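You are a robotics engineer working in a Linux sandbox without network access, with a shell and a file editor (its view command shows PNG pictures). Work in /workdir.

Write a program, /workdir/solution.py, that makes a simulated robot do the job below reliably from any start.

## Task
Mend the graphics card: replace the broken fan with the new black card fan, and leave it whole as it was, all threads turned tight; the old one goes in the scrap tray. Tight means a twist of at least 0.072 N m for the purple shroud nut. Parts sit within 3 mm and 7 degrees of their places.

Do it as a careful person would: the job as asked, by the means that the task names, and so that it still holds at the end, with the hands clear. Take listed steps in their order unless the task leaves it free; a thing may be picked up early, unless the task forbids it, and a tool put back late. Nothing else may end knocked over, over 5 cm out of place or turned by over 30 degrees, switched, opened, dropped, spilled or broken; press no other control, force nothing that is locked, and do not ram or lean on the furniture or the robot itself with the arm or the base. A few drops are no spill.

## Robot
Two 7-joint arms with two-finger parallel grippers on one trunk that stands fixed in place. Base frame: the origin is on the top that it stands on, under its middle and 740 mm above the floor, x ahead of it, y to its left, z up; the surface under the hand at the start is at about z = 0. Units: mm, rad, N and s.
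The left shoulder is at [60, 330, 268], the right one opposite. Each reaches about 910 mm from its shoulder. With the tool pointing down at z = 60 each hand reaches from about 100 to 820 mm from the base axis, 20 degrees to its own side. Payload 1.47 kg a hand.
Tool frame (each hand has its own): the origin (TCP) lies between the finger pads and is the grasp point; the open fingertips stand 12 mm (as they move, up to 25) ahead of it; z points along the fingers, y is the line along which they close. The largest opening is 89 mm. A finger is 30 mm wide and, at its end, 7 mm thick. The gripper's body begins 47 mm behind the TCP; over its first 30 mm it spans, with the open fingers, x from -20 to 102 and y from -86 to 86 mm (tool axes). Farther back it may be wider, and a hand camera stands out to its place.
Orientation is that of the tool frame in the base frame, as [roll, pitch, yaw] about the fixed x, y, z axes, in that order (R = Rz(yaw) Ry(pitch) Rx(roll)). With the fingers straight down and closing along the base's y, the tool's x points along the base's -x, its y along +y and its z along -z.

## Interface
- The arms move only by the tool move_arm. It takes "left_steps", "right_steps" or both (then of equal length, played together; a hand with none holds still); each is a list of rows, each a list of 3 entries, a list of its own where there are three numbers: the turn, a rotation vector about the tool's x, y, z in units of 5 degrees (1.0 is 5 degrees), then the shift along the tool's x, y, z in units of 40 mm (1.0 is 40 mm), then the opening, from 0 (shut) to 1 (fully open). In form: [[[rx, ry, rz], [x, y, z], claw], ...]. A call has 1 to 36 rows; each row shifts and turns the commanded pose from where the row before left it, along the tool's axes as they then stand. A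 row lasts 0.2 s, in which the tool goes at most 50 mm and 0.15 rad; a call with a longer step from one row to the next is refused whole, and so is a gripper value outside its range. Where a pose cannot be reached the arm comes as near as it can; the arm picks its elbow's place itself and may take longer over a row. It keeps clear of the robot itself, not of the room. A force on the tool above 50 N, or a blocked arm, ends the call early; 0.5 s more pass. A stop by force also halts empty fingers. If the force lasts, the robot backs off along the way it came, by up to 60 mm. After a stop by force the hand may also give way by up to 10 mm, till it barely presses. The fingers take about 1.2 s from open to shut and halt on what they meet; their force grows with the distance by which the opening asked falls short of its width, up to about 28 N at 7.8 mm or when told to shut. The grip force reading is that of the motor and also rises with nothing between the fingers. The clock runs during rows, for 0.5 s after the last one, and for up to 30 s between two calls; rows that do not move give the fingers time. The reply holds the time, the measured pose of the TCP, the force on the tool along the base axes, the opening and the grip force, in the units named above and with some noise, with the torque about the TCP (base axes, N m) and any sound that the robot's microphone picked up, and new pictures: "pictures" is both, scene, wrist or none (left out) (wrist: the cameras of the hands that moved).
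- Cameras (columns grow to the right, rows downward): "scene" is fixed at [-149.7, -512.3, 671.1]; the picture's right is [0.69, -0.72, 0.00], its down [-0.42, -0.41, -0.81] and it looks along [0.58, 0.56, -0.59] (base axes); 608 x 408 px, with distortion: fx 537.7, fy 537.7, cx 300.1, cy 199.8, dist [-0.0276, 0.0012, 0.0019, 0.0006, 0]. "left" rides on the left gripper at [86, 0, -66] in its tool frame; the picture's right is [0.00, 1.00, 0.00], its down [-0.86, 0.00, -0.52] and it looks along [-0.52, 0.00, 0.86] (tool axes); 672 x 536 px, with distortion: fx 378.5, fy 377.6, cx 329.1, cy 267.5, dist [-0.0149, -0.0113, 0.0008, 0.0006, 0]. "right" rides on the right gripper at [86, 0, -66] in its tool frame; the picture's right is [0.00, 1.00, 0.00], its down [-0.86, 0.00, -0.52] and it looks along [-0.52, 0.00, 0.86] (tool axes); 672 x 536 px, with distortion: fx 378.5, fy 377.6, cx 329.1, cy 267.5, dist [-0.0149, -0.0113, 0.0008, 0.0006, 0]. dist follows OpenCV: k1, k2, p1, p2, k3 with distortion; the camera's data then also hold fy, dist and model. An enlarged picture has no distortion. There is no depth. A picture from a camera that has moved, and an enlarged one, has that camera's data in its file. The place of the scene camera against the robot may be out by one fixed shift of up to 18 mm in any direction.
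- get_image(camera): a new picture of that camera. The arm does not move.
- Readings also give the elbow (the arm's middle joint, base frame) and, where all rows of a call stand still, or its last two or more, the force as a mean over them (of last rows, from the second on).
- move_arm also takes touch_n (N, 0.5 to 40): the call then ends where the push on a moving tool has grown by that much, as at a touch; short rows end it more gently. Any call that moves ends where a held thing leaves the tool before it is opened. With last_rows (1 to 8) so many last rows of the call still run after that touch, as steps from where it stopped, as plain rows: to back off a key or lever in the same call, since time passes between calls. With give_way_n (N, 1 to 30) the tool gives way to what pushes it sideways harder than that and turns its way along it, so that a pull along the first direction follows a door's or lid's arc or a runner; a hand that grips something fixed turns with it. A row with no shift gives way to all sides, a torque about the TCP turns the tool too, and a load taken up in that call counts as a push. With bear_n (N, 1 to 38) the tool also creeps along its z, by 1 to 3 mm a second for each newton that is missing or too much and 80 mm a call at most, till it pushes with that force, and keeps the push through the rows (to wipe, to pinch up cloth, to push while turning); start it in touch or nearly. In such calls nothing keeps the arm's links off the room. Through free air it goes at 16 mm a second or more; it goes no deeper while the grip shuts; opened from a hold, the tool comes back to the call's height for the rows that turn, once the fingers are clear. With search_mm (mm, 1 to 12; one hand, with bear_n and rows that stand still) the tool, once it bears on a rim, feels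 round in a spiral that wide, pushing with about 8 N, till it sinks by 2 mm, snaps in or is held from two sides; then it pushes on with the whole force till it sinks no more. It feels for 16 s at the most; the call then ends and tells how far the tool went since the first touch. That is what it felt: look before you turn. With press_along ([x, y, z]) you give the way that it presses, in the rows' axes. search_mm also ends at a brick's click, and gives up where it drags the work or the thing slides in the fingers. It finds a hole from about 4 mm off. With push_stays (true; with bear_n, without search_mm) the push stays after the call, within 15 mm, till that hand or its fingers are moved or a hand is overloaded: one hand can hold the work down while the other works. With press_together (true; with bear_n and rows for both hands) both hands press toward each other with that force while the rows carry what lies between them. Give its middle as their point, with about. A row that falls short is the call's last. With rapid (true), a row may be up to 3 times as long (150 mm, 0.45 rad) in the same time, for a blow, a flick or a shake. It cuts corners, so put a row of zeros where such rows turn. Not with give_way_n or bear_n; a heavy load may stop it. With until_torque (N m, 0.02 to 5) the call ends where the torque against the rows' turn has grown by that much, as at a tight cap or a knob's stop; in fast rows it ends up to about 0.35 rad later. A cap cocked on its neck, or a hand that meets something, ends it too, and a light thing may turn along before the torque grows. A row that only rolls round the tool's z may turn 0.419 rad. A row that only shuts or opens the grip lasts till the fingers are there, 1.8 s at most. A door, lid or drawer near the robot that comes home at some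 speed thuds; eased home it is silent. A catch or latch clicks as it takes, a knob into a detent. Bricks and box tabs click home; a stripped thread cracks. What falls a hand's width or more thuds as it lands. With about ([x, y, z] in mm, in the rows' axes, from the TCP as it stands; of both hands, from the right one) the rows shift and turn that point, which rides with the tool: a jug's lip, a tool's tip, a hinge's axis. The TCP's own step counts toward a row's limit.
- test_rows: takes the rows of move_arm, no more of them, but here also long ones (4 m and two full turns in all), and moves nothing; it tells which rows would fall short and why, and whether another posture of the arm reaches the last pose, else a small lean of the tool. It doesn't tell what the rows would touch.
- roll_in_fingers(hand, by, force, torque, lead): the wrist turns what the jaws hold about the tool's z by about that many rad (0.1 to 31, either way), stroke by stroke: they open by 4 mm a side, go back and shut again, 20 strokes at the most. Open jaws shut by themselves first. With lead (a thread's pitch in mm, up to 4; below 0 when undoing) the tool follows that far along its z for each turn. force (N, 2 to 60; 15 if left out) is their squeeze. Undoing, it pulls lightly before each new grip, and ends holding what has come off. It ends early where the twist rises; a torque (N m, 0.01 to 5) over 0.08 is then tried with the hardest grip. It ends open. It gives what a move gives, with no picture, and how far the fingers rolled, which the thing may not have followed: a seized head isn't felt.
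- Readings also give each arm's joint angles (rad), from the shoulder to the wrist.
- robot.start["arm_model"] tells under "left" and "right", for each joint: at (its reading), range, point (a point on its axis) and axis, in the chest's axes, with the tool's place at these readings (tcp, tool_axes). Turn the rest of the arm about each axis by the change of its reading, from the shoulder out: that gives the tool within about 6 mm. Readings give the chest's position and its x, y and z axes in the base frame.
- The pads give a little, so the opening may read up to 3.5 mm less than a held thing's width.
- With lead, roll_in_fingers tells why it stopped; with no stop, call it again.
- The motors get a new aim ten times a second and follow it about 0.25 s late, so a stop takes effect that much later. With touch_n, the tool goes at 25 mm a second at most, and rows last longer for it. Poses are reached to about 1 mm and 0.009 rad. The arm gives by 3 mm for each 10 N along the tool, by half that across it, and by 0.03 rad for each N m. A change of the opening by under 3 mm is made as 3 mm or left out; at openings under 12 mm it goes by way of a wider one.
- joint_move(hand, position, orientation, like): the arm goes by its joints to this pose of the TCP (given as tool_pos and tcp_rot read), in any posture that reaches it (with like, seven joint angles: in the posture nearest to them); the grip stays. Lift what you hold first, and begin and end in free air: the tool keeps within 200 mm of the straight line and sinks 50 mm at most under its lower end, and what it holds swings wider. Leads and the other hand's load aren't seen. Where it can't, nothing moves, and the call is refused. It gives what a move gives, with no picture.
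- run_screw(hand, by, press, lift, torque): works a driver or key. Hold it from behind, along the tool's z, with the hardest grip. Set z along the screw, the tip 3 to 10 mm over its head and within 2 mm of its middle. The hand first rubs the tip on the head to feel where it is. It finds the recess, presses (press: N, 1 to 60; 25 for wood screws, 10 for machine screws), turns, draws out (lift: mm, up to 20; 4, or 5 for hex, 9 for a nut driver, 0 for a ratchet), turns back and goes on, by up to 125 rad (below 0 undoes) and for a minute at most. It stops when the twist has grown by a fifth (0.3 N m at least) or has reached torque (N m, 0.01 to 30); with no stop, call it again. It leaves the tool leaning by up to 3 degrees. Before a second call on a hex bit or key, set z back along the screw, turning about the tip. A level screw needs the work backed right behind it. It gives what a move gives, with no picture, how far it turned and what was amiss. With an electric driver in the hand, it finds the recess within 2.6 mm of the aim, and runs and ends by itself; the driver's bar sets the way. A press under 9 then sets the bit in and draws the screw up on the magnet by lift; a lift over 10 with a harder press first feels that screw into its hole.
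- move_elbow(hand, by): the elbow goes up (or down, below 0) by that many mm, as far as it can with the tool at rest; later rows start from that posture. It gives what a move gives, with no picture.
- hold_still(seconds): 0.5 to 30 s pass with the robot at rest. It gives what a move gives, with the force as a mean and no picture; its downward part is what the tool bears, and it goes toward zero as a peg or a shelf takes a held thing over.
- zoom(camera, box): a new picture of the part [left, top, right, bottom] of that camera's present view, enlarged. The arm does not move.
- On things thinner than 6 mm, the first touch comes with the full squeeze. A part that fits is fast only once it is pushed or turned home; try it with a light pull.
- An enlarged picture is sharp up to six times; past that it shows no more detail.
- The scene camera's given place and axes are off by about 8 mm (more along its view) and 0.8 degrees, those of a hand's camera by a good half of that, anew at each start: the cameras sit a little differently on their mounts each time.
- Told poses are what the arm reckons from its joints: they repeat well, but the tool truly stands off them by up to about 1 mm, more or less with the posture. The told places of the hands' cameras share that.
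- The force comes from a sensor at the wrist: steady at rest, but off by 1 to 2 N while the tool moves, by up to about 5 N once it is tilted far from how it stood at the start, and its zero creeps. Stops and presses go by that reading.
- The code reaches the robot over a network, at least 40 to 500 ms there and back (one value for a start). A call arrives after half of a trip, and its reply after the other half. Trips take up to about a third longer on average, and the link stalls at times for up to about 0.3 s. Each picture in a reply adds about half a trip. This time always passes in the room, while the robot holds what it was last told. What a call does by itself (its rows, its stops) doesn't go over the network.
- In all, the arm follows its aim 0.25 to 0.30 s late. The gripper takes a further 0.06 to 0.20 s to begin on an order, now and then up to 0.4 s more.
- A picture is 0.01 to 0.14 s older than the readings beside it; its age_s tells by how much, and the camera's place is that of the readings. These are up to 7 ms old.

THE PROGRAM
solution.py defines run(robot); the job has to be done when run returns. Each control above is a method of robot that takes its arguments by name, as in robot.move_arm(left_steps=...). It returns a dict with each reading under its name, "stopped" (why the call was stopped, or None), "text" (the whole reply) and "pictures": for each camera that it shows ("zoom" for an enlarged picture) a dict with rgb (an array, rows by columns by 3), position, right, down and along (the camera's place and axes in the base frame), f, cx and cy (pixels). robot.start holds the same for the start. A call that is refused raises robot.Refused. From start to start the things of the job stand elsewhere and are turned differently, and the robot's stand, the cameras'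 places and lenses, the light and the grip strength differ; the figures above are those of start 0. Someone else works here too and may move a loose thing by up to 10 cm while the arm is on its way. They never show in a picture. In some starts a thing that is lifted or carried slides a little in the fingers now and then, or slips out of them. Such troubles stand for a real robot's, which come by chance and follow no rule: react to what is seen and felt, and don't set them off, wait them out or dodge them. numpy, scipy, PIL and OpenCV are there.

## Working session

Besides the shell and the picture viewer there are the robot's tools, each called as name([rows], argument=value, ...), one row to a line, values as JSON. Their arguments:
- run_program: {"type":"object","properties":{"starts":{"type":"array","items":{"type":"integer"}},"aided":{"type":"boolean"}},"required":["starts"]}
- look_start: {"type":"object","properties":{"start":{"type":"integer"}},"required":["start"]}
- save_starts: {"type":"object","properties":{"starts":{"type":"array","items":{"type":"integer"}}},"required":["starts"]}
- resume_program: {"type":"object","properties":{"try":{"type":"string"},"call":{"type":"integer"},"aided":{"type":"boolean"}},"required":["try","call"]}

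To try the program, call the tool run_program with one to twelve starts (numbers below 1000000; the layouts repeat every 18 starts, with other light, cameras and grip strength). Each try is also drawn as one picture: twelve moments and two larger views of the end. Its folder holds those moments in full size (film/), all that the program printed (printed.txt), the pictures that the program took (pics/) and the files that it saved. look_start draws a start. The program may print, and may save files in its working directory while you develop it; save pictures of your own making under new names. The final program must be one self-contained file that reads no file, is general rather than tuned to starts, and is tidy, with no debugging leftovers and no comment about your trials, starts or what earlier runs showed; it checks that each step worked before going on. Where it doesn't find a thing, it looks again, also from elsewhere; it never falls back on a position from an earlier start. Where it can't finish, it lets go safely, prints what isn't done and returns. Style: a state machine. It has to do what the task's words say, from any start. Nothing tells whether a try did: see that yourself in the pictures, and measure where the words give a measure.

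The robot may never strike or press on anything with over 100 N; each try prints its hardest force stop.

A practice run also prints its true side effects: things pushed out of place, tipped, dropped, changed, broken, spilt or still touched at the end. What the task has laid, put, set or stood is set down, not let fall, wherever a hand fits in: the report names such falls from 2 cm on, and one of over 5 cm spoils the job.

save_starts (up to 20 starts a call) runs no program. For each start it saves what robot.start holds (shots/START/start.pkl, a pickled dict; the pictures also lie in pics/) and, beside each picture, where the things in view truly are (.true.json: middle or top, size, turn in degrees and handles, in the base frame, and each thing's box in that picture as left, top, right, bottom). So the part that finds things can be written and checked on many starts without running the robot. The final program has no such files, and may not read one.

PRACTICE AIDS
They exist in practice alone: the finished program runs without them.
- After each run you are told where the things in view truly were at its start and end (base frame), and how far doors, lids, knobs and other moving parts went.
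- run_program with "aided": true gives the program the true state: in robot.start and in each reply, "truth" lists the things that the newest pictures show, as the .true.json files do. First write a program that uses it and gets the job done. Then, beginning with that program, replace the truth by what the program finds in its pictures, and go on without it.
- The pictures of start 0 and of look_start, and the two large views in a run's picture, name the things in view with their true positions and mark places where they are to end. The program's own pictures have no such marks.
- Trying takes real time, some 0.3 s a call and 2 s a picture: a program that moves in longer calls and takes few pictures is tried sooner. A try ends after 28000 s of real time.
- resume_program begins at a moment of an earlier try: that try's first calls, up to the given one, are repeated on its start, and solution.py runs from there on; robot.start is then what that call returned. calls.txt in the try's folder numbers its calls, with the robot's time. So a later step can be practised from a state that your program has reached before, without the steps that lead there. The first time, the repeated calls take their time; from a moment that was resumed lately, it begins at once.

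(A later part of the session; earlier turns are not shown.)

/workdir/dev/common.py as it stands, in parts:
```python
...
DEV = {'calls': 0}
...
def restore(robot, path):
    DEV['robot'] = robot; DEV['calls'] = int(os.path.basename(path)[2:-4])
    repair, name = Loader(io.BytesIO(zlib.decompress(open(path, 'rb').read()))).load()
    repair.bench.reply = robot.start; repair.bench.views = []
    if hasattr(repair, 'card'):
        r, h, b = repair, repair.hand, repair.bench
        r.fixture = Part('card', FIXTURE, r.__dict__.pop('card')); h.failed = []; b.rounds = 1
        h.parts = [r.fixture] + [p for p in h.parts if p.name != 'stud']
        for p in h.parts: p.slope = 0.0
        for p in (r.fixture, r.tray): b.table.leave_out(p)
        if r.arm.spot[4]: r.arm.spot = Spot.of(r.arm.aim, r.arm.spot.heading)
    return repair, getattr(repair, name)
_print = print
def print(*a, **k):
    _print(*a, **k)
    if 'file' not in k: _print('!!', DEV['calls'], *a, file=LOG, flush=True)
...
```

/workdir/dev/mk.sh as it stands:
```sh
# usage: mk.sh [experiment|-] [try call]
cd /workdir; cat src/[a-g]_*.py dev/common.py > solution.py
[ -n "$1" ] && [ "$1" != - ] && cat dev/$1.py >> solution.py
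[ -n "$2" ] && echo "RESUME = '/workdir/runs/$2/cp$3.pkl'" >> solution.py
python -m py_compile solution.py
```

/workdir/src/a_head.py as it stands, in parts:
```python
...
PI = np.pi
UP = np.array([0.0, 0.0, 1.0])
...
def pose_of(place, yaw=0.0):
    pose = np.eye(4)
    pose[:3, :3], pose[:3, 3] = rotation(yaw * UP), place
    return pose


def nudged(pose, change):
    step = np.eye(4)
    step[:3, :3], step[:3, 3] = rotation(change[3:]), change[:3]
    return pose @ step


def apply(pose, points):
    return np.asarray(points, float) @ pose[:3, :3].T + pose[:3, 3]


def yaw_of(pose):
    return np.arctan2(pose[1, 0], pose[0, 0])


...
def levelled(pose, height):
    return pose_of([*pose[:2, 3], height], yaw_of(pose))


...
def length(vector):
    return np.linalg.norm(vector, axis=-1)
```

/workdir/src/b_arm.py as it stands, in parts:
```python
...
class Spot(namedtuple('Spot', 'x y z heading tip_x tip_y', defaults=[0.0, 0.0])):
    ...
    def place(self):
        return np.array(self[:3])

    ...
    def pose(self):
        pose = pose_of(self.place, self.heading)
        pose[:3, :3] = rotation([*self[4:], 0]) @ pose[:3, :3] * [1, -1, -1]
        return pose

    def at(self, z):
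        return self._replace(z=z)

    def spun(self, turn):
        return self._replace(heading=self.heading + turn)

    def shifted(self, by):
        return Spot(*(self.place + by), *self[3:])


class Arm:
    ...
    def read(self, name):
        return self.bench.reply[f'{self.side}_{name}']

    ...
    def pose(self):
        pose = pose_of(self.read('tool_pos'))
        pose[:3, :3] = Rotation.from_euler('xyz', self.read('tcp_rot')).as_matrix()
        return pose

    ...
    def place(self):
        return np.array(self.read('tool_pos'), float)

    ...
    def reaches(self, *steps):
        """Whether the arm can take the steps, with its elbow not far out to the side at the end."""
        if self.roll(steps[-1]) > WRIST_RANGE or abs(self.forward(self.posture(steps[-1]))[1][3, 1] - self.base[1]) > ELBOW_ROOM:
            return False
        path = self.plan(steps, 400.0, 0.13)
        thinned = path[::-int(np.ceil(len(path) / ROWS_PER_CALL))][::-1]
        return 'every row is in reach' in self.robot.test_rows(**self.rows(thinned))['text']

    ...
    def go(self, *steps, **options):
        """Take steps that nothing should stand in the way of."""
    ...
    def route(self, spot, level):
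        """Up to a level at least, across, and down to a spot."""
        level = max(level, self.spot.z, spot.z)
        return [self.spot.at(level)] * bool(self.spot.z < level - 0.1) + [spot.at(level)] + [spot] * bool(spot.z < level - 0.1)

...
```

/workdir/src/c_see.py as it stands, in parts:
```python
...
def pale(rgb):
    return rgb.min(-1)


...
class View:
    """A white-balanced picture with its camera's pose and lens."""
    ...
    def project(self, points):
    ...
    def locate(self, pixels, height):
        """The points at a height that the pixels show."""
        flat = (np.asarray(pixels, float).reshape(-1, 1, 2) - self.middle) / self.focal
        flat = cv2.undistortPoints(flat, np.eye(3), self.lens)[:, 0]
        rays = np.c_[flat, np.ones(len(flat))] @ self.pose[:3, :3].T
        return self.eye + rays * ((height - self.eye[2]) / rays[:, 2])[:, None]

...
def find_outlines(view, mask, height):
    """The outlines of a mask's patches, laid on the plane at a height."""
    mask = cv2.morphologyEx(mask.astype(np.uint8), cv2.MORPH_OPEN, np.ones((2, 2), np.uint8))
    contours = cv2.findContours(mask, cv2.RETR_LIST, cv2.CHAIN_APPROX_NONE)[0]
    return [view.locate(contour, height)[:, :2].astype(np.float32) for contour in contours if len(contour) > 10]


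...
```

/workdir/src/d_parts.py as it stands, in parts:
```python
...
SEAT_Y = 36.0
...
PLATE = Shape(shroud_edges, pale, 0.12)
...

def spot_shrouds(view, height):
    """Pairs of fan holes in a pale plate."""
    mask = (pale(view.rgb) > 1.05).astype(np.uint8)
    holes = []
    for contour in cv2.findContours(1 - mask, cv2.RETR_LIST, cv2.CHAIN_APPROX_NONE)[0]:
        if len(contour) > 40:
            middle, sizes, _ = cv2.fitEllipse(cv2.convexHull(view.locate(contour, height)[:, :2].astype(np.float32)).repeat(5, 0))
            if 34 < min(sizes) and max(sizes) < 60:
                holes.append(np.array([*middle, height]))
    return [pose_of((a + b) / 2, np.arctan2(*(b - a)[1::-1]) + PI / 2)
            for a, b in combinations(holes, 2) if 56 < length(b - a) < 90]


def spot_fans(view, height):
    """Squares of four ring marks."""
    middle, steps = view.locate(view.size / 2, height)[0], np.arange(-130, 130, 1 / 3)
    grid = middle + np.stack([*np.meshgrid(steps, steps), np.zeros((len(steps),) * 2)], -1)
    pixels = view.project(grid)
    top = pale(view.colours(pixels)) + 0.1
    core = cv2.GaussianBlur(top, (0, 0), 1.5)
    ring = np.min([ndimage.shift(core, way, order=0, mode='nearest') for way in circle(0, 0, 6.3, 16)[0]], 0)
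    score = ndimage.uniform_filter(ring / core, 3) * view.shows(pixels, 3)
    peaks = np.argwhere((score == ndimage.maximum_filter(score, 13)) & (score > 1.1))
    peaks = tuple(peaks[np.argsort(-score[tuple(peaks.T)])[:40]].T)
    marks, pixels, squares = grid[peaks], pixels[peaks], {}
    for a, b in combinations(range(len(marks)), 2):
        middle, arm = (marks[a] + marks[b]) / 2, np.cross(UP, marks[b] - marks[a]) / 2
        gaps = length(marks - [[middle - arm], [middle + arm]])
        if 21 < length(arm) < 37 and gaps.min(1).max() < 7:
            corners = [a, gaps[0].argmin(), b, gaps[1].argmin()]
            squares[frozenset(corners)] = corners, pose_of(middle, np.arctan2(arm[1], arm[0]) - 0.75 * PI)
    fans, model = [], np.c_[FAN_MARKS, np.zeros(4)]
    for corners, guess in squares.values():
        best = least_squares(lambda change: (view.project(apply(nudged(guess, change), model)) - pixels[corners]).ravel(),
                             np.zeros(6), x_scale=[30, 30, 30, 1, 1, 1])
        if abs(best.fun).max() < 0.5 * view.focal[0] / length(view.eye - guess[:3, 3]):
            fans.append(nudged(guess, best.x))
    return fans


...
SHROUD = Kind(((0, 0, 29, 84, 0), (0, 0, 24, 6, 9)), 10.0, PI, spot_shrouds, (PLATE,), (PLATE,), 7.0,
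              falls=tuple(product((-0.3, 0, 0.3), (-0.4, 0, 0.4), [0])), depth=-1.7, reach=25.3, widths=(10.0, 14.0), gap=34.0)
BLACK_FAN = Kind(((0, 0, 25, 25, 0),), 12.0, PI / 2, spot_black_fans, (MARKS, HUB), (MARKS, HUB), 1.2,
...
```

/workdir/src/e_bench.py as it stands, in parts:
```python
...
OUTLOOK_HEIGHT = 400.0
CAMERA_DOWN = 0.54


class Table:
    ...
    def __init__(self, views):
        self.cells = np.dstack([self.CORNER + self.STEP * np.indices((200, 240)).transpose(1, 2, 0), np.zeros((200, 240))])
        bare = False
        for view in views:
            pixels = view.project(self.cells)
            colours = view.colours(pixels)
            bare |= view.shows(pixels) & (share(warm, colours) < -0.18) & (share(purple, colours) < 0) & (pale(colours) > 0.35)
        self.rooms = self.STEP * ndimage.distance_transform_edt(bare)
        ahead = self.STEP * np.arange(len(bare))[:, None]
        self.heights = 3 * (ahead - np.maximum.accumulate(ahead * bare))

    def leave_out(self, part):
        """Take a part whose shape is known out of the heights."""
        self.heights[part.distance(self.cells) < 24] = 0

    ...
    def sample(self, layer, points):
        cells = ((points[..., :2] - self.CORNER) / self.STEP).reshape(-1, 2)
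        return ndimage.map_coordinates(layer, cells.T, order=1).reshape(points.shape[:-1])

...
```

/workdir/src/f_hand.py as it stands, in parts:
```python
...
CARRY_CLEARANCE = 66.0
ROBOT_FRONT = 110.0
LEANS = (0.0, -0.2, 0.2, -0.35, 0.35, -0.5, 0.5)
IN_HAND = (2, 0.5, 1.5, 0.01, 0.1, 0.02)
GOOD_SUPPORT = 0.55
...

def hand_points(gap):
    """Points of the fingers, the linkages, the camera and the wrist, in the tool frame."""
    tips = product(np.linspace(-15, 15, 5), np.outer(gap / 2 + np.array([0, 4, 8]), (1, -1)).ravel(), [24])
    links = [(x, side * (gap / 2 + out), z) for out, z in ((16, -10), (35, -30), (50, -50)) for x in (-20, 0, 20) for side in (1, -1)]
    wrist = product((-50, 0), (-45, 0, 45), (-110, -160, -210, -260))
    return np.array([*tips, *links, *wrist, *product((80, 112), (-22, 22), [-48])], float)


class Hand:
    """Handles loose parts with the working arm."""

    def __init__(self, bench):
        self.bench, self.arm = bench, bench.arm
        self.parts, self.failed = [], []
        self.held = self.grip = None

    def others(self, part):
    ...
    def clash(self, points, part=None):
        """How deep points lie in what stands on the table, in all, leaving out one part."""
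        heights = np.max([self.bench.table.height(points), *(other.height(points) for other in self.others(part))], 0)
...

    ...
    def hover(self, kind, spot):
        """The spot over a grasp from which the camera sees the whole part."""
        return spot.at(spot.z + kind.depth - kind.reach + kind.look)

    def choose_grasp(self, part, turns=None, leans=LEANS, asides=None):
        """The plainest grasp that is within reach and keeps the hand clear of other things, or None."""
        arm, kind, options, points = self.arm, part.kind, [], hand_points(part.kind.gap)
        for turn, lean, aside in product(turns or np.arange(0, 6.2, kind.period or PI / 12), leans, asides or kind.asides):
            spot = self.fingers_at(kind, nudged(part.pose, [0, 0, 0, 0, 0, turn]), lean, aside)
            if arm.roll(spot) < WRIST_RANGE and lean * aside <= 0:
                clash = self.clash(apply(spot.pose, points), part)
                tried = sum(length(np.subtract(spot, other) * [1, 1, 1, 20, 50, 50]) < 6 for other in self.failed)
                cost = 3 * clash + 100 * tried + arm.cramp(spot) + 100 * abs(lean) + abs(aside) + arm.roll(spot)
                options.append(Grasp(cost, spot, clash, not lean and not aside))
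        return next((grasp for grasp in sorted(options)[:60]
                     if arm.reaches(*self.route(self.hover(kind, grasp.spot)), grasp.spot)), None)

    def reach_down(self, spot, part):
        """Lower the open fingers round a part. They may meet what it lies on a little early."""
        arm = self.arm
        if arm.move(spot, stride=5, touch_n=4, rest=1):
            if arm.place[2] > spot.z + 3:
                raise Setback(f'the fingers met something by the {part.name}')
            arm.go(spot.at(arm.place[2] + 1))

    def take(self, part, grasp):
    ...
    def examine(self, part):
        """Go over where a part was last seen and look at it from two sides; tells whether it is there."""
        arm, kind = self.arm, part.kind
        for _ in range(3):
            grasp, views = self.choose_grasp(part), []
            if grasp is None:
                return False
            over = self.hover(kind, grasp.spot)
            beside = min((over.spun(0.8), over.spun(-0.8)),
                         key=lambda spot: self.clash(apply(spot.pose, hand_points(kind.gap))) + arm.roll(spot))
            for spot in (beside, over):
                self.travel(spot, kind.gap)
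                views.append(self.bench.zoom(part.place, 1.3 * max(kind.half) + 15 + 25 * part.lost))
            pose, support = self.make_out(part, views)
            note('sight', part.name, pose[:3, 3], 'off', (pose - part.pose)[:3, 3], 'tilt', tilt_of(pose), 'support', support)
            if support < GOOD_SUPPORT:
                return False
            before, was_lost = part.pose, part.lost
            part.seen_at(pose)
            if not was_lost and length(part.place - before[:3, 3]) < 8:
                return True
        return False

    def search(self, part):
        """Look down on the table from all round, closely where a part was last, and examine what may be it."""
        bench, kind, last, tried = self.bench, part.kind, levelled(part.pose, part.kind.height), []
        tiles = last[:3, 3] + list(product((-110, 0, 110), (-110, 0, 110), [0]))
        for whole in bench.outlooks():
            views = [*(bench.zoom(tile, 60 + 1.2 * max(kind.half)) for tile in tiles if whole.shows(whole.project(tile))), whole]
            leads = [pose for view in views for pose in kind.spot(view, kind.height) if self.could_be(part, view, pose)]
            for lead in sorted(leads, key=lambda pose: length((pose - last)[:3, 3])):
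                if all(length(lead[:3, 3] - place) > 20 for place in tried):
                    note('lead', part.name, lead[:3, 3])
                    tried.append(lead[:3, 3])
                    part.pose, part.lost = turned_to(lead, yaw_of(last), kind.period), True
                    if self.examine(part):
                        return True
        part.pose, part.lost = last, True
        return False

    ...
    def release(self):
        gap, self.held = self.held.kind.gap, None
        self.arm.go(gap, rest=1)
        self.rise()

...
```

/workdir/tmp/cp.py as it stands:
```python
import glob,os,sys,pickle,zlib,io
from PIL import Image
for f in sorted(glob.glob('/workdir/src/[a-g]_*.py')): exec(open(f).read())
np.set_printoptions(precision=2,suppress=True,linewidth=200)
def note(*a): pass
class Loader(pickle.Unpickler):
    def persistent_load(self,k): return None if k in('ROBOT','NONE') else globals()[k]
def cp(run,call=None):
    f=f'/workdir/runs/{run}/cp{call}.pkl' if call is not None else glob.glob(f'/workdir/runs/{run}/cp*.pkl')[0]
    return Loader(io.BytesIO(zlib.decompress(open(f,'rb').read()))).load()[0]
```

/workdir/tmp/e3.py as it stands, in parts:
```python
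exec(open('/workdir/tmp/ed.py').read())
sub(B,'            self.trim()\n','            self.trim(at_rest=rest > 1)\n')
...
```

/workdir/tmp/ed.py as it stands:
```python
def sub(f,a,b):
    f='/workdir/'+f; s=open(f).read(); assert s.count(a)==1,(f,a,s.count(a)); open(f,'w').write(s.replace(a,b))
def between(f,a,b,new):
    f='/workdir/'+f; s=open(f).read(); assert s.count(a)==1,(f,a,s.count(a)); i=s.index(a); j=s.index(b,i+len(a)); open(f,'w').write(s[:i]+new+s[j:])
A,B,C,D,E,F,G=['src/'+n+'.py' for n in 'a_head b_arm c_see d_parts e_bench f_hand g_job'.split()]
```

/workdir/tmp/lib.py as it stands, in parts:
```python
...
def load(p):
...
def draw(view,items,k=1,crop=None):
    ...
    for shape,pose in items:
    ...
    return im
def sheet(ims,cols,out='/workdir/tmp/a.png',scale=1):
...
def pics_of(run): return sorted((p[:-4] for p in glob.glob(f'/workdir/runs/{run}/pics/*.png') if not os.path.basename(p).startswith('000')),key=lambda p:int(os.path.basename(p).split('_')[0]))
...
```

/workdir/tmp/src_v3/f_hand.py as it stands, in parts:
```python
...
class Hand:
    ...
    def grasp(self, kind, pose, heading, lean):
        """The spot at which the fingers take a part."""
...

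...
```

View /workdir/runs/030_start130/film.png

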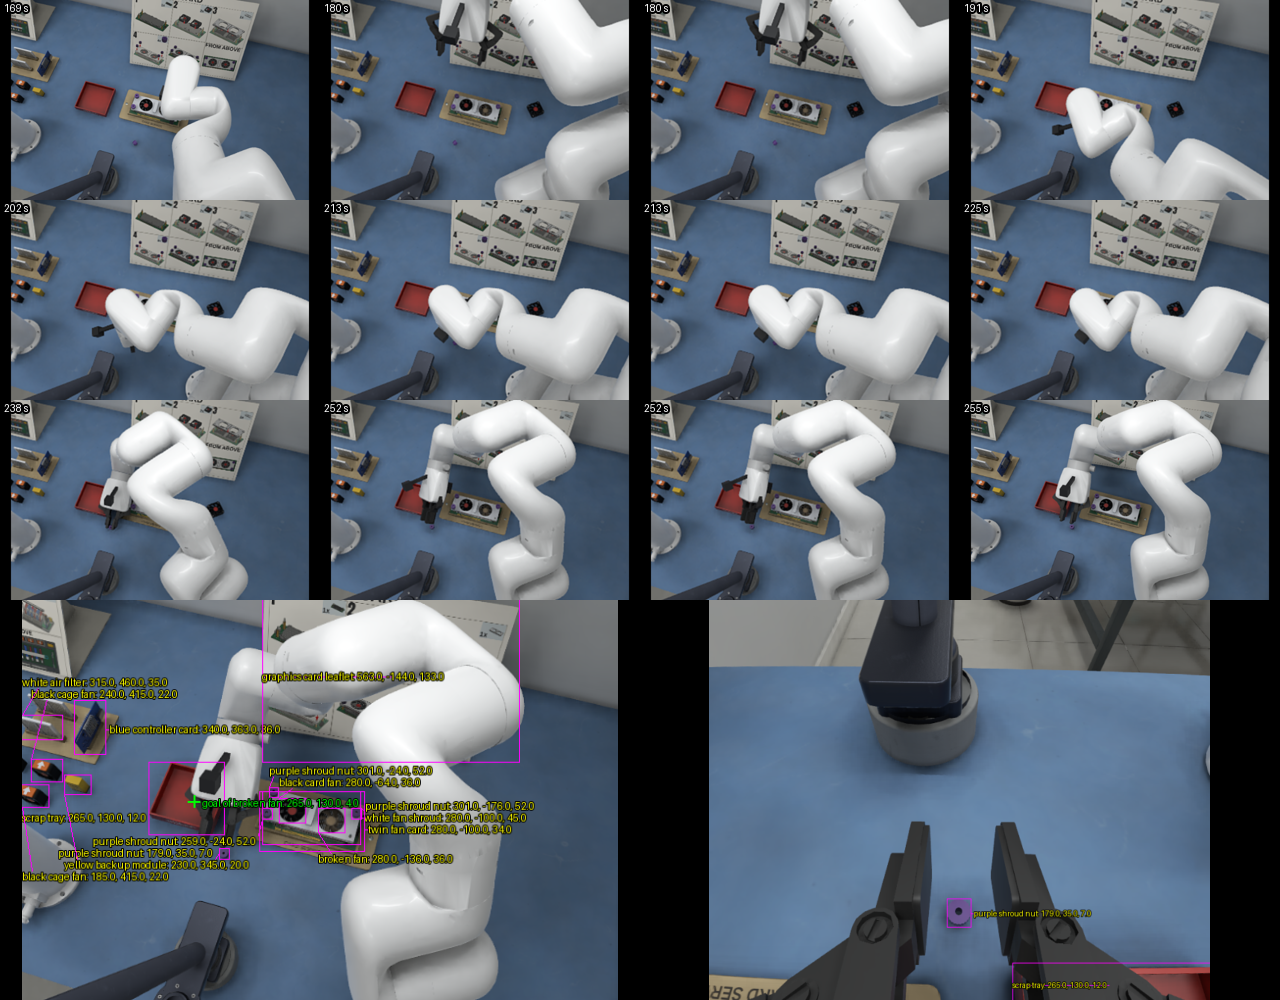

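```bash
cd /workdir && python - <<'E'
exec(open('/workdir/tmp/ed.py').read())
sub(F,'''        gap, self.held = self.held.kind.gap, None
        self.arm.go(gap, rest=1)
''','''        part, self.held = self.held, None
        part.pose = levelled(part.pose, part.place[2])
        self.arm.go(part.kind.gap, rest=1)
''')
sub(F,'product((-50, 0), (-45, 0, 45), (-110, -160, -210, -260))','product((-50, 50), (-45, 0, 45), (-110, -180, -250, -320))')
E
cat >> dev/common.py <<'E'
if '--' == '': pass
E
sed -i '$d' dev/common.py
cat > dev/e_stop.py <<'E'
class Stop(Exception): pass
_checkpoint = checkpoint
def checkpoint(repair, state):
    _checkpoint(repair, state)
    key = (repair.steps_done, repair.turn)
    if DEV.setdefault('key', key) != key: raise Stop
E
cat > tmp/lg.sh <<'E'
grep -v '^ *File\|^    [a-z~^]\|^     \|Traceback\|Stop' /workdir/runs/$1/log.txt | cut -c1-190
E
sh dev/mk.sh e_stop 028_start131 162
```

```text
(no output)
```

resume_program(try="028_start131", call=162)

```text
start 131: the program ran to its end; ended at 528 s after 70 calls; force stops 0; side effects: none; picture: runs/031_start131/film.png
truly, at the start (base frame, mm): black card fan middle [230.0, -64.0, 36.0], turned -90.0 degrees; black card fan middle [178.0, -392.0, 6.0], turned -167.0 degrees; white fan shroud middle [230.0, -100.0, 45.0], turned -90.0 degrees; purple shroud nut middle [209.0, -24.0, 52.0], turned -90.0 degrees; purple shroud nut middle [251.0, -24.0, 52.0], turned -90.0 degrees; purple shroud nut middle [209.0, -176.0, 52.0], turned -90.0 degrees; purple shroud nut middle [251.0, -176.0, 52.0], turned -90.0 degrees; broken fan middle [230.0, -136.0, 36.0], turned -90.0 degrees; graphics card leaflet middle [493.0, -184.0, 133.0], turned -91.0 degrees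; twin fan card middle [230.0, -100.0, 34.0], turned -90.0 degrees
truly, at the end (base frame, mm): black card fan middle [230.0, -64.0, 36.0], turned -90.0 degrees; black card fan middle [178.0, -392.0, 6.0], turned -167.0 degrees; white fan shroud middle [230.0, -100.0, 45.0], turned -90.0 degrees; purple shroud nut middle [209.0, -24.0, 52.0], turned -90.0 degrees; purple shroud nut middle [247.0, 38.0, 7.0], turned 146.0 degrees; purple shroud nut middle [324.0, -54.0, 7.0], turned -7.0 degrees; broken fan middle [230.0, -136.0, 36.0], turned -90.0 degrees; scrap tray top [215.0, 130.0, 4.0], turned -90.0 degrees; scrap tray middle [215.0, 130.0, 12.0], turned -90.0 degrees; twin fan card middle [230.0, -100.0, 34.0], turned -90.0 degrees; graphics card leaflet middle [493.0, -184.0, 133.0], turned -91.0 degrees
check_nut_parked: something is in the way of the nut
recover: the nut slipped out of the fingers
EXCEPTION Stop()
```

```bash
cd /workdir && sh tmp/lg.sh 031_start131; sh dev/mk.sh e_stop 028_start135 224
```

```text
== check_nut_parked turn 2 call 162 t 400.8
   175 lead nut [193.90 53.30 13.50]
   179 elbow 0.656 [71.9, -294.0, 562.9] [-0.11 -0.10 0.20]
   183 sight nut [193.53 46.43 7.81] off [-0.37 -6.87 -5.69] tilt 1.518 support 0.902
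   188 sight nut [193.85 46.53 7.89] off [1.38 -6.56 -6.31] tilt 1.540 support 0.876
   193 grip [-8.85 0.13 15.05] opening 14.800 spot [194.22 44.30 28.93 -1.41 -0.00 0.00]
   194 park nut [135.95 50.88 12.56] [145.28 52.27 27.26 3.29 -0.16 1.09]
   199 lowered [0.41 0.52 8.95] [2.00 -0.80 1.80]
!! 199 check_nut_parked: something is in the way of the nut
   200 park nut [325.00 125.00 13.50] [329.44 132.62 28.57 1.04 0.00 -0.00]
   202 STOP stopped in row 10 (right hand): the held thing left the tool; the commanded pose is now the measured one [215.3, 82.4, 95.0]
!! 202 recover: the nut slipped out of the fingers
== check_nut_parked turn 2 call 204 t 488.8
   217 lead nut [261.79 70.01 13.50]
   220 elbow 0.335 [55.2, -336.0, 566.1] [-0.38 0.03 -0.30]
   223 elbow 0.309 [96.0, -261.9, 555.9] [-0.13 -0.46 0.40]
   227 sight nut [246.99 37.20 13.75] off [-14.80 -32.81 0.25] tilt 0.034 support 0.993
   232 sight nut [246.49 36.82 12.49] off [-0.34 -0.20 -1.27] tilt 0.011 support 0.980
== undo_nut turn 3 call 232 t 527.9
```

resume_program(try="028_start135", call=224)

```text
start 135: the program ran to its end; ended at 886 s after 428 calls; force stops 4, the hardest at 105 N; side effects: none; picture: runs/032_start135/film.png
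truly, at the start (base frame, mm): black card fan middle [280.0, -114.0, 36.0], turned -90.0 degrees; black card fan middle [273.0, -372.0, 6.0], turned 116.0 degrees; white fan shroud middle [280.0, -150.0, 45.0], turned -90.0 degrees; purple shroud nut middle [259.0, -74.0, 52.0], turned -90.0 degrees; purple shroud nut middle [301.0, -74.0, 52.0], turned -90.0 degrees; purple shroud nut middle [259.0, -226.0, 52.0], turned -90.0 degrees; purple shroud nut middle [301.0, -226.0, 52.0], turned -90.0 degrees; broken fan middle [280.0, -186.0, 36.0], turned -90.0 degrees; scrap tray top [265.0, 80.0, 4.0], turned -90.0 degrees; graphics card leaflet middle [507.0, -213.0, 133.0], turned -87.0 degrees; scrap tray middle [265.0, 80.0, 12.0], turned -90.0 degrees; twin fan card middle [280.0, -150.0, 34.0], turned -90.0 degrees
truly, at the end (base frame, mm): black card fan middle [280.0, -114.0, 36.0], turned -90.0 degrees; black card fan middle [273.0, -372.0, 6.0], turned 116.0 degrees; white fan shroud middle [288.0, -296.0, 39.0], turned -116.0 degrees; purple shroud nut middle [174.0, 20.0, 7.0], turned 6.0 degrees; purple shroud nut middle [175.0, -25.0, 7.0], turned 7.0 degrees; purple shroud nut middle [175.0, -86.0, 7.0], turned 26.0 degrees; broken fan middle [281.0, -186.0, 36.0], turned -90.0 degrees; scrap tray top [265.0, 80.0, 4.0], turned -90.0 degrees; scrap tray middle [265.0, 80.0, 12.0], turned -90.0 degrees; twin fan card middle [280.0, -150.0, 34.0], turned -90.0 degrees
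lift_shroud: the shroud was not found
lift_shroud: the shroud was not found
lift_shroud: the shroud was not found
lift_shroud: the shroud was not found
lift_shroud: stopped in row 8 (right hand): the force on the tool passed its limit at 65 N (the readings are from after the stop); the commanded pose is now the measured one
lift_shroud: the shroud was not found
lift_shroud: the shroud was not found
lift_shroud: stopped in row 7 (right hand): the force on the tool passed its limit at 96 N (the readings are from after the stop); the commanded pose is now the measured one
lift_shroud: the shroud was not found
lift_shroud: stopped in row 8 (right hand): the force on the tool passed its limit at 60 N (the readings are from after the stop); the commanded pose is now the measured one
lift_shroud: stopped in row 8 (right hand): the force on the tool passed its limit at 105 N (the readings are from after the stop); the commanded pose is now the measured one
lift_shroud: the shroud was not found
Not done: take the shroud off, put the broken fan in the scrap tray, seat the new fan, put the shroud back, turn the nuts tight
```

```bash
cd /workdir && sh tmp/lg.sh 032_start135; sh dev/mk.sh e_stop 028_start132 253
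```

```text
== lift_shroud turn 0 call 224 t 519.8
!! 264 lift_shroud: the shroud was not found
== lift_shroud turn 0 call 266 t 555.4
!! 308 lift_shroud: the shroud was not found
== lift_shroud turn 0 call 310 t 586.6
!! 349 lift_shroud: the shroud was not found
== lift_shroud turn 0 call 351 t 617.3
!! 393 lift_shroud: the shroud was not found
== lift_shroud turn 0 call 395 t 648.2
   431 lead shroud [686.72 3.45 10.00]
   443 STOP stopped in row 8 (right hand): the force on the tool passed its limit at 65 N (the readings are from after the [657.9, -2.9, 400.7]
!! 443 lift_shroud: stopped in row 8 (right hand): the force on the tool passed its limit at 65 N (the readings are from after the stop); the commanded pose is now the measured one
== lift_shroud turn 0 call 445 t 682.4
!! 476 lift_shroud: the shroud was not found
== lift_shroud turn 0 call 478 t 711.9
!! 507 lift_shroud: the shroud was not found
== lift_shroud turn 0 call 509 t 739.2
   531 lead shroud [676.28 -0.98 10.00]
   542 STOP stopped in row 7 (right hand): the force on the tool passed its limit at 96 N (the readings are from after the [646.4, -7.2, 400.8]
!! 542 lift_shroud: stopped in row 7 (right hand): the force on the tool passed its limit at 96 N (the readings are from after the stop); the commanded pose is now the measured one
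== lift_shroud turn 0 call 544 t 769.8
!! 569 lift_shroud: the shroud was not found
== lift_shroud turn 0 call 571 t 797.4
   591 lead shroud [704.64 17.75 10.00]
   600 STOP stopped in row 8 (right hand): the force on the tool passed its limit at 60 N (the readings are from after the [656.9, -0.7, 399.1]
!! 600 lift_shroud: stopped in row 8 (right hand): the force on the tool passed its limit at 60 N (the readings are from after the stop); the commanded pose is now the measured one
== lift_shroud turn 0 call 602 t 826.0
   624 lead shroud [705.07 -28.34 10.00]
   627 STOP stopped in row 8 (right hand): the force on the tool passed its limit at 105 N (the readings are from after th [658.6, -30.2, 399.9]
!! 627 lift_shroud: stopped in row 8 (right hand): the force on the tool passed its limit at 105 N (the readings are from after the stop); the commanded pose is now the measured one
== lift_shroud turn 0 call 629 t 857.8
!! 649 lift_shroud: the shroud was not found
!! 652 Not done: take the shroud off, put the broken fan in the scrap tray, seat the new fan, put the shroud back, turn the nuts tight
```

resume_program(try="028_start132", call=253)

```text
start 132: the program ran to its end; ended at 690 s after 83 calls; force stops 0; side effects: none; picture: runs/033_start132/film.png
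truly, at the start (base frame, mm): black card fan middle [180.0, -14.0, 36.0], turned -90.0 degrees; black card fan middle [162.0, -242.0, 6.0], turned 41.0 degrees; white fan shroud middle [180.0, -50.0, 45.0], turned -90.0 degrees; purple shroud nut middle [159.0, 26.0, 52.0], turned -90.0 degrees; purple shroud nut middle [201.0, 26.0, 52.0], turned -90.0 degrees; purple shroud nut middle [159.0, -126.0, 52.0], turned -90.0 degrees; purple shroud nut middle [201.0, -126.0, 52.0], turned -90.0 degrees; broken fan middle [180.0, -86.0, 36.0], turned -90.0 degrees; scrap tray top [165.0, 180.0, 4.0], turned -90.0 degrees; graphics card leaflet middle [402.0, -166.0, 133.0], turned -102.0 degrees; scrap tray middle [165.0, 180.0, 12.0], turned -90.0 degrees; blue controller card middle [240.0, 413.0, 36.0], turned -90.0 degrees; twin fan card middle [180.0, -50.0, 34.0], turned -90.0 degrees
truly, at the end (base frame, mm): black card fan middle [181.0, -14.0, 36.0], turned -90.0 degrees; black card fan middle [180.0, -86.0, 36.0], turned 90.0 degrees; white fan shroud middle [340.0, 185.0, 10.0], turned -90.0 degrees; purple shroud nut middle [264.0, 170.0, 7.0], turned -21.0 degrees; purple shroud nut middle [280.0, 65.0, 7.0], turned -21.0 degrees; purple shroud nut middle [264.0, 125.0, 7.0], turned -3.0 degrees; purple shroud nut middle [280.0, -25.0, 7.0], turned -16.0 degrees; broken fan middle [162.0, 180.0, 10.0], turned -90.0 degrees; scrap tray top [165.0, 180.0, 4.0], turned -90.0 degrees; twin fan card middle [180.0, -50.0, 34.0], turned -90.0 degrees; graphics card leaflet middle [402.0, -166.0, 133.0], turned -102.0 degrees; scrap tray middle [165.0, 180.0, 12.0], turned -90.0 degrees
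EXCEPTION Stop()
```

```bash
cd /workdir && sh tmp/lg.sh 033_start132
```

```text
== seat_fan turn 0 call 253 t 551.8
   260 card [-0.79 0.35 0.00] 0.000 support 0.812
   265 sight new fan [162.33 -241.72 12.16] off [-0.69 -1.79 0.16] tilt 0.002 support 1.000
   265 miss 182.456
   270 elbow 0.555 [-18.8, -396.2, 547.0] [-0.06 0.27 0.44]
   273 grip [-1.05 -0.03 21.34] opening 49.900 spot [170.66 -234.57 31.06 0.71 -0.32 0.38]
   274 park new fan [250.00 -505.00 12.00] [261.17 -505.00 30.21 0.00 -0.00 0.50]
   279 lowered [-1.77 0.39 0.18] [0.70 0.30 1.10]
== seat_fan turn 0 call 281 t 603.9
   284 elbow 0.485 [-102.2, -314.0, 516.8] [-0.13 -0.09 0.00]
   288 elbow 0.575 [-91.1, -450.8, 494.9] [0.11 0.32 -0.20]
   291 elbow 0.375 [29.0, -393.0, 557.0] [-0.25 -0.37 -0.50]
   297 card [-0.02 0.19 0.00] 0.001 support 0.823
   301 elbow 0.419 [-196.1, -292.0, 415.0] [-0.11 0.65 0.40]
   304 elbow 0.368 [-26.1, -252.9, 542.0] [0.07 0.01 -0.28]
   308 sight new fan [248.33 -504.63 12.04] off [0.10 -0.01 -0.14] tilt 0.001 support 1.000
   308 miss 425.175
   312 grip [0.37 -0.29 15.36] opening 49.900 spot [248.33 -504.61 26.54 0.00 -0.00 -0.00]
   316 slid new fan [-0.30 -0.03 0.15] [0.00 0.00 -0.00] support 1.000
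   319 lowered [0.08 0.08 0.19] [0.40 -0.20 0.60]
== seat_fan turn 0 call 321 t 669.5
   325 elbow 1.042 [28.1, -393.0, 556.9] [0.07 0.04 0.10]
   331 card [-0.02 0.07 0.00] 0.002 support 0.833
   336 sight new fan [180.58 -85.92 42.06] off [0.12 0.04 -0.13] tilt 0.001 support 1.000
   336 miss 0.324
== fit_shroud turn 0 call 336 t 689.8
```

```bash
cd /workdir && cat > tmp/v4.py <<'E'
exec(open('/workdir/tmp/cp.py').read()); import json
exec(open('/workdir/tmp/lib.py').read().split("np.set_printoptions")[1].split('\n',1)[1])
r=cp('032_start135',395); b=r.bench
P=pics_of('032_start135'); R=[p for p in P if p.endswith('right')]
ims=[]
for p in R[:4]+R[18:20]:
    v=View(load(p),b.mount,b.gains); im=draw(v,[]); ims.append(im); print(p[-10:],[s[:3,3] for s in spot_shrouds(v,10)])
sheet(ims,3,scale=.8)
h=b.table.heights; Image.fromarray(np.clip(h[::-1,::-1],0,255).astype(np.uint8)).resize((720,600),0).save('/workdir/tmp/b.png')
E
python tmp/v4.py
```

```text
/271_right []
/283_right []
/296_right []
/308_right []
/470_right [array([686.72,   3.45,  10.  ]), array([ 694.56, -173.89,   10.  ]), array([ 697.98, -256.76,   10.  ])]
/496_right []
```

View /workdir/tmp/a.png

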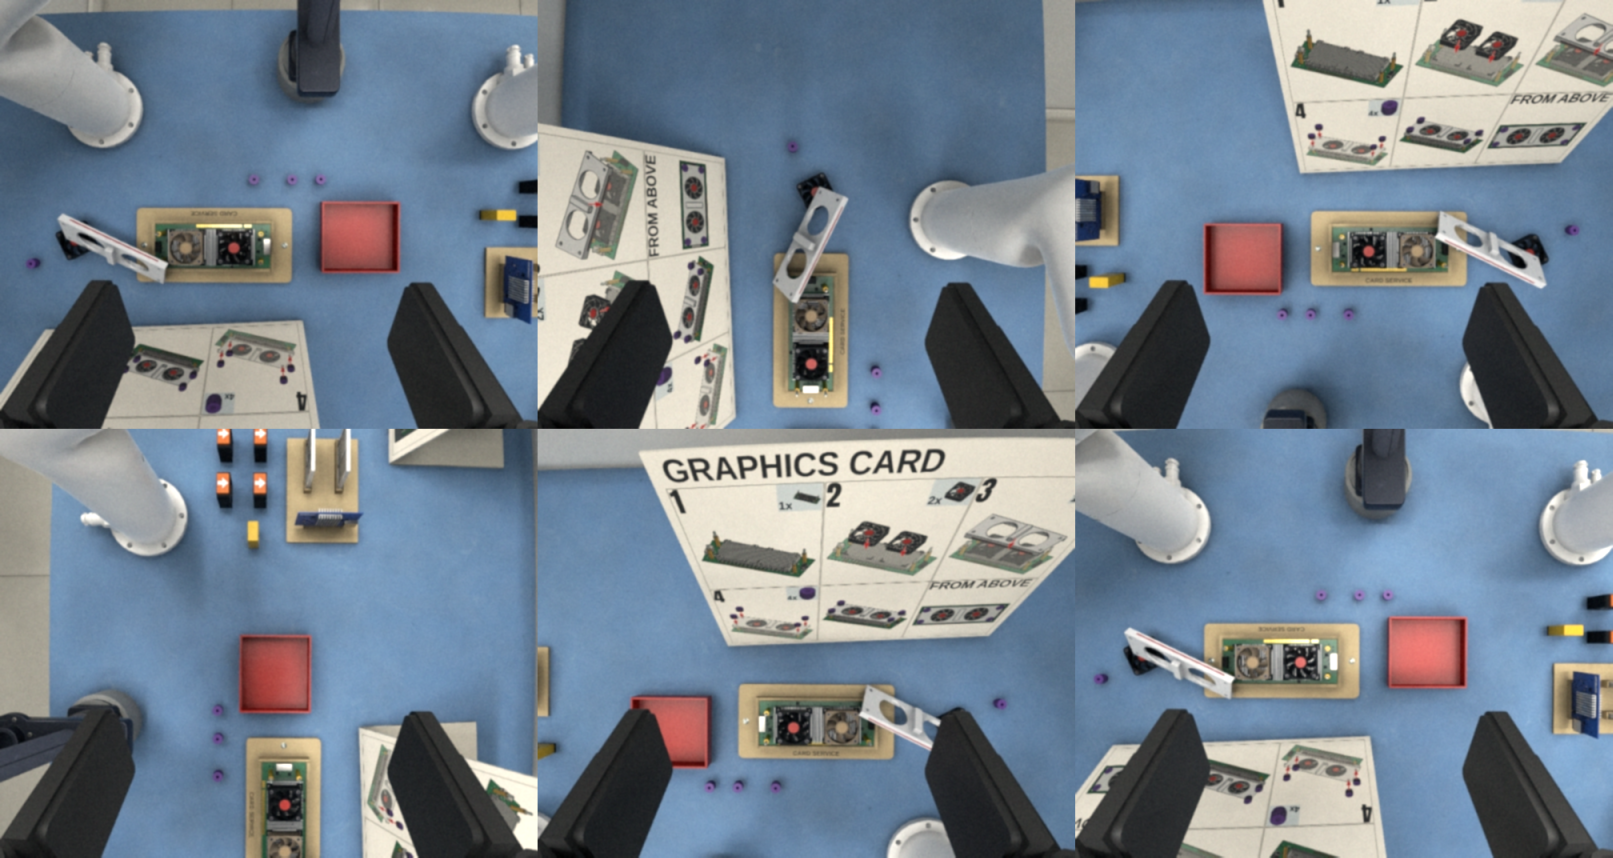

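View /workdir/tmp/b.png

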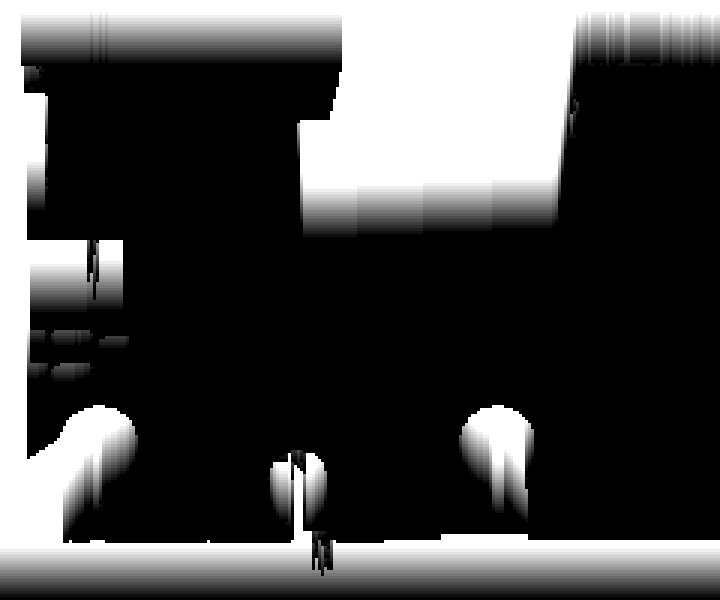

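```bash
cd /workdir && cat > tmp/e5.py <<'E'
exec(open('/workdir/tmp/ed.py').read())
between(D,'def spot_shrouds(','def spot_fans(','''def spot_shrouds(view, height):
    """Pairs of fan holes in a pale plate, at whatever slant."""
    def misses(change, guess, rings):
        into = np.linalg.inv(nudged(guess, change))
        eye, points = apply(into, view.eye), apply(into, rings)
        points = eye + (points - eye) * eye[2] / (eye[2] - points[:, 2:])
        return np.hypot(points[:, 0], abs(points[:, 1]) - SEAT_Y) - 22.5

    holes, shrouds = [], []
    for outline in (outline for level in (1.05, 0.8) for outline in find_outlines(view, pale(view.rgb) < level, height)):
        hull = cv2.convexHull(outline)[:, 0]
        middle, sizes, _ = cv2.fitEllipse(hull.repeat(5, 0))
        if 12 < min(sizes) and 34 < max(sizes) < 70 and all(length(np.subtract(middle, other[:2])) > 8 for other, _ in holes):
            holes.append((np.r_[middle, height], np.c_[hull, np.full(len(hull), height)]))
    for ((a, ring_a), (b, ring_b)), roll in product(combinations(holes, 2), (-0.6, 0.6)):
        if 45 < length(b - a) < 110:
            guess = pose_of((a + b) / 2, np.arctan2(*(b - a)[1::-1]) + PI / 2)
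            best = least_squares(misses, [0, 0, 0, 0, roll, 0], x_scale=[30, 30, 30, 1, 1, 1], loss='soft_l1',
                                 max_nfev=40, args=(guess, np.r_[ring_a, ring_b]))
            place = view.locate(view.project(apply(guess, best.x[:3])), height)[0]
            if np.median(abs(best.fun)) < 1 and length(best.x[:3]) < 120:
                shrouds.append(nudged(pose_of(place, yaw_of(guess)), [0, 0, 0, *best.x[3:]]))
    return shrouds


''')
sub(D,'falls=tuple(product((-0.3, 0, 0.3), (-0.4, 0, 0.4), [0])), depth','falls=tuple(product((-0.2, 0.2), (-0.2, 0.2), [0])), depth')
sub(E,'''        self.heights = 3 * (ahead - np.maximum.accumulate(ahead * bare))
''','''        self.heights = 3 * (ahead - np.maximum.accumulate(ahead * bare))
        self.heights[np.flatnonzero(bare.sum(1) > 10)[-1] - 2:] = WALL_HEIGHT
''')
sub(E,'CAMERA_DOWN = 0.54\n','CAMERA_DOWN = 0.54\nWALL_HEIGHT = 1000.0\n')
sub(E,'ndimage.map_coordinates(layer, cells.T, order=1)',"ndimage.map_coordinates(layer, cells.T, order=1, mode='nearest')")
between(F,'def hand_points(','class Hand:','''def hand_points(gap):
    """Points on the fingers with their linkages, the camera and the wrist, in the tool frame."""
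    z, out, side, x = np.meshgrid(np.arange(24, -80, -6.5), np.linspace(0, 1, 4), (1, -1), (1, -1))
    y = side * (gap / 2 + out * np.interp(z, [-47, -10, 10, 24], [52, 24, 13, 8]))
    fingers = np.stack([x * np.interp(z, [-10, 10], [20, 15]), y, z], -1).reshape(-1, 3)
    tips = product((-7.5, 0, 7.5), np.outer(gap / 2 + np.array([0, 4, 8]), (1, -1)).ravel(), [24])
    wrist = product((-50, 50), (-45, 0, 45), (-110, -180, -250, -320))
    return np.array([*fingers, *tips, *wrist, *product((80, 112), (-22, 22), [-48])])


''')
sub(F,'''        """The spot over a grasp from which the camera sees the whole part."""
        return spot.at(spot.z + kind.depth - kind.reach + kind.look)
''','''        """The spot straight back from a grasp from which the camera sees the whole part."""
        return spot.shifted(-spot.pose[:3, 2] * (kind.depth - kind.reach + kind.look))
''')
sub(F,'''        return next((grasp for grasp in sorted(options)[:60]
                     if arm.reaches(*self.route(self.hover(kind, grasp.spot)), grasp.spot)), None)
''','''        for grasp in sorted(options)[:60]:
            over = self.hover(kind, grasp.spot)
            if not self.clash(apply(over.pose, points)) and arm.reaches(*self.route(over), grasp.spot):
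                return grasp
        return None
''')
sub(F,'''            beside = min((over.spun(0.8), over.spun(-0.8)),
                         key=lambda spot: self.clash(apply(spot.pose, hand_points(kind.gap))) + arm.roll(spot))
''','''            besides = [*sorted((over.spun(0.8), over.spun(-0.8)), key=arm.roll), over.shifted(60 * UP)]
            beside = next((spot for spot in besides if not self.clash(apply(spot.pose, hand_points(kind.gap)))), over)
''')
sub(F,'''            if arm.place[2] > spot.z + 3:''','''            if length(arm.place - spot.place) > 3:''')
sub(F,'            arm.go(spot.at(arm.place[2] + 1))\n','            arm.go(arm.spot.shifted(UP))\n')
sub(F,'''                if all(length(lead[:3, 3] - place) > 20 for place in tried):
''','''                if length((lead - last)[:2, 3]) < FARTHEST_STRAY and all(length(lead[:3, 3] - place) > 20 for place in tried):
''')
sub(F,'ROBOT_FRONT = 110.0\n','ROBOT_FRONT = 110.0\nFARTHEST_STRAY = 400.0\n')
sub('dev/common.py',"        for p in (r.fixture, r.tray): b.table.leave_out(p)\n","        for p in (r.fixture, r.tray): b.table.leave_out(p)\n        b.table.heights[np.flatnonzero((b.table.rooms > 0).sum(1) > 10)[-1] - 2:] = WALL_HEIGHT\n")
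E
python tmp/e5.py
cat > tmp/v4.py <<'E'
exec(open('/workdir/tmp/cp.py').read()); import json,time
exec(open('/workdir/tmp/lib.py').read().split("np.set_printoptions")[1].split('\n',1)[1])
r=cp('032_start135',395); b=r.bench
P=pics_of('032_start135'); ims=[]
for p in P[:38]:
    v=View(load(p),b.mount,b.gains); t=time.time(); S=spot_shrouds(v,10)
    if S: print(p[-10:],'%.2f'%(time.time()-t),[(s[:3,3].round(0),s[:3,2]) for s in S][:4])
    if S and len(ims)<6: ims.append(draw(v,[(PLATE,s) for s in S]))
sheet(ims,3,scale=.8)
E
python tmp/v4.py | cut -c1-260 | sed 's/array//g'
```

```text
s/272_zoom 0.06 [(([ 291., -312.,   10.]), ([ 0.75, -0.32,  0.58])), (([ 291., -312.,   10.]), ([ 0.75, -0.32,  0.58]))]
s/273_zoom 0.07 [(([ 291., -311.,   10.]), ([ 0.76, -0.33,  0.56])), (([ 291., -311.,   10.]), ([ 0.76, -0.33,  0.56]))]
s/275_zoom 0.06 [(([ 291., -311.,   10.]), ([ 0.75, -0.34,  0.57])), (([ 291., -311.,   10.]), ([ 0.75, -0.34,  0.57]))]
s/276_zoom 0.06 [(([ 291., -310.,   10.]), ([-0.83,  0.55, -0.08])), (([ 291., -311.,   10.]), ([ 0.76, -0.34,  0.55]))]
s/277_zoom 0.07 [(([ 291., -311.,   10.]), ([ 0.75, -0.34,  0.57])), (([ 291., -311.,   10.]), ([ 0.75, -0.34,  0.57]))]
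s/278_zoom 0.09 [(([ 291., -310.,   10.]), ([-0.83,  0.56, -0.06])), (([ 291., -312.,   10.]), ([ 0.75, -0.33,  0.57]))]
s/279_zoom 0.22 [(([ 489., -131.,   10.]), ([0.3 , 0.63, 0.71])), (([ 291., -310.,   10.]), ([-0.82,  0.56, -0.07])), (([ 291., -312.,   10.]), ([ 0.75, -0.32,  0.58]))]
s/280_zoom 0.14 [(([454., -79.,  10.]), ([0.51, 0.03, 0.86])), (([454., -79.,  10.]), ([0.51, 0.03, 0.86])), (([ 291., -310.,   10.]), ([-0.82,  0.56, -0.09])), (([ 291., -311.,   10.]), ([ 0.76, -0.35,  0.55]))]
/283_right 0.41 [(([ 466., -343.,   10.]), ([ 0.47, -0.03,  0.88])), (([ 492., -324.,   10.]), ([-0.82,  0.06,  0.56])), (([ 533., -354.,   10.]), ([-1.  , -0.03, -0.02])), (([ 534., -354.,   10.]), ([ 0.63, -0.  ,  0.78
/296_right 0.20 [(([ 283., -311.,   10.]), ([ 0.75, -0.33,  0.57])), (([ 283., -309.,   10.]), ([-0.68,  0.71,  0.19]))]
s/297_zoom 0.06 [(([ 284., -311.,   10.]), ([ 0.74, -0.34,  0.57])), (([ 284., -309.,   10.]), ([-0.65,  0.72,  0.25]))]
s/298_zoom 0.06 [(([ 283., -311.,   10.]), ([ 0.75, -0.35,  0.57]))]
s/299_zoom 0.10 [(([ 284., -311.,   10.]), ([ 0.74, -0.35,  0.57]))]
s/300_zoom 0.09 [(([ 285., -309.,   10.]), ([-0.65,  0.72,  0.26])), (([ 284., -311.,   10.]), ([ 0.74, -0.35,  0.57]))]
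s/301_zoom 0.06 [(([ 283., -311.,   10.]), ([ 0.74, -0.34,  0.57])), (([ 284., -309.,   10.]), ([-0.65,  0.72,  0.25]))]
s/302_zoom 0.08 [(([ 283., -311.,   10.]), ([ 0.75, -0.34,  0.57])), (([ 284., -309.,   10.]), ([-0.65,  0.72,  0.26])), (([ 339., -269.,   10.]), ([ 0.63, -0.4 ,  0.67])), (([ 330., -270.,   10.]), ([-0.64,  0.73,  0.24
s/303_zoom 0.24 [(([ 283., -311.,   10.]), ([ 0.75, -0.34,  0.57])), (([ 284., -307.,   10.]), ([-0.67,  0.71,  0.23]))]
s/304_zoom 0.16 [(([ 283., -311.,   10.]), ([ 0.75, -0.34,  0.57]))]
s/305_zoom 0.24 [(([ 283., -311.,   10.]), ([ 0.74, -0.34,  0.58]))]
/308_right 0.21 [(([ 456., -179.,   10.]), ([-0.99,  0.11,  0.  ])), (([ 456., -182.,   10.]), ([0.74, 0.22, 0.63])), (([ 83., 333.,  10.]), ([-0.66,  0.02,  0.75])), (([470., 418.,  10.]), ([0.35, 0.03, 0.94]))]
/313_right 0.14 [(([ 290., -305.,   10.]), ([-0.79,  0.58,  0.19])), (([ 289., -306.,   10.]), ([ 0.76, -0.36,  0.55]))]
s/314_zoom 0.11 [(([ 290., -305.,   10.]), ([-0.79,  0.58,  0.21])), (([ 289., -306.,   10.]), ([ 0.75, -0.35,  0.57]))]
s/315_zoom 0.05 [(([ 289., -305.,   10.]), ([-0.8 ,  0.57,  0.19])), (([ 289., -306.,   10.]), ([ 0.75, -0.35,  0.56]))]
s/316_zoom 0.06 [(([ 289., -305.,   10.]), ([-0.79,  0.58,  0.2 ])), (([ 289., -306.,   10.]), ([ 0.75, -0.35,  0.57]))]
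s/317_zoom 0.05 [(([ 290., -305.,   10.]), ([-0.79,  0.57,  0.22])), (([ 289., -306.,   10.]), ([ 0.74, -0.36,  0.57]))]
s/318_zoom 0.05 [(([ 289., -304.,   10.]), ([-0.8 ,  0.58,  0.17])), (([ 289., -306.,   10.]), ([ 0.75, -0.35,  0.56]))]
s/319_zoom 0.09 [(([ 289., -304.,   10.]), ([-0.8 ,  0.56,  0.21])), (([ 289., -306.,   10.]), ([ 0.74, -0.34,  0.57]))]
```

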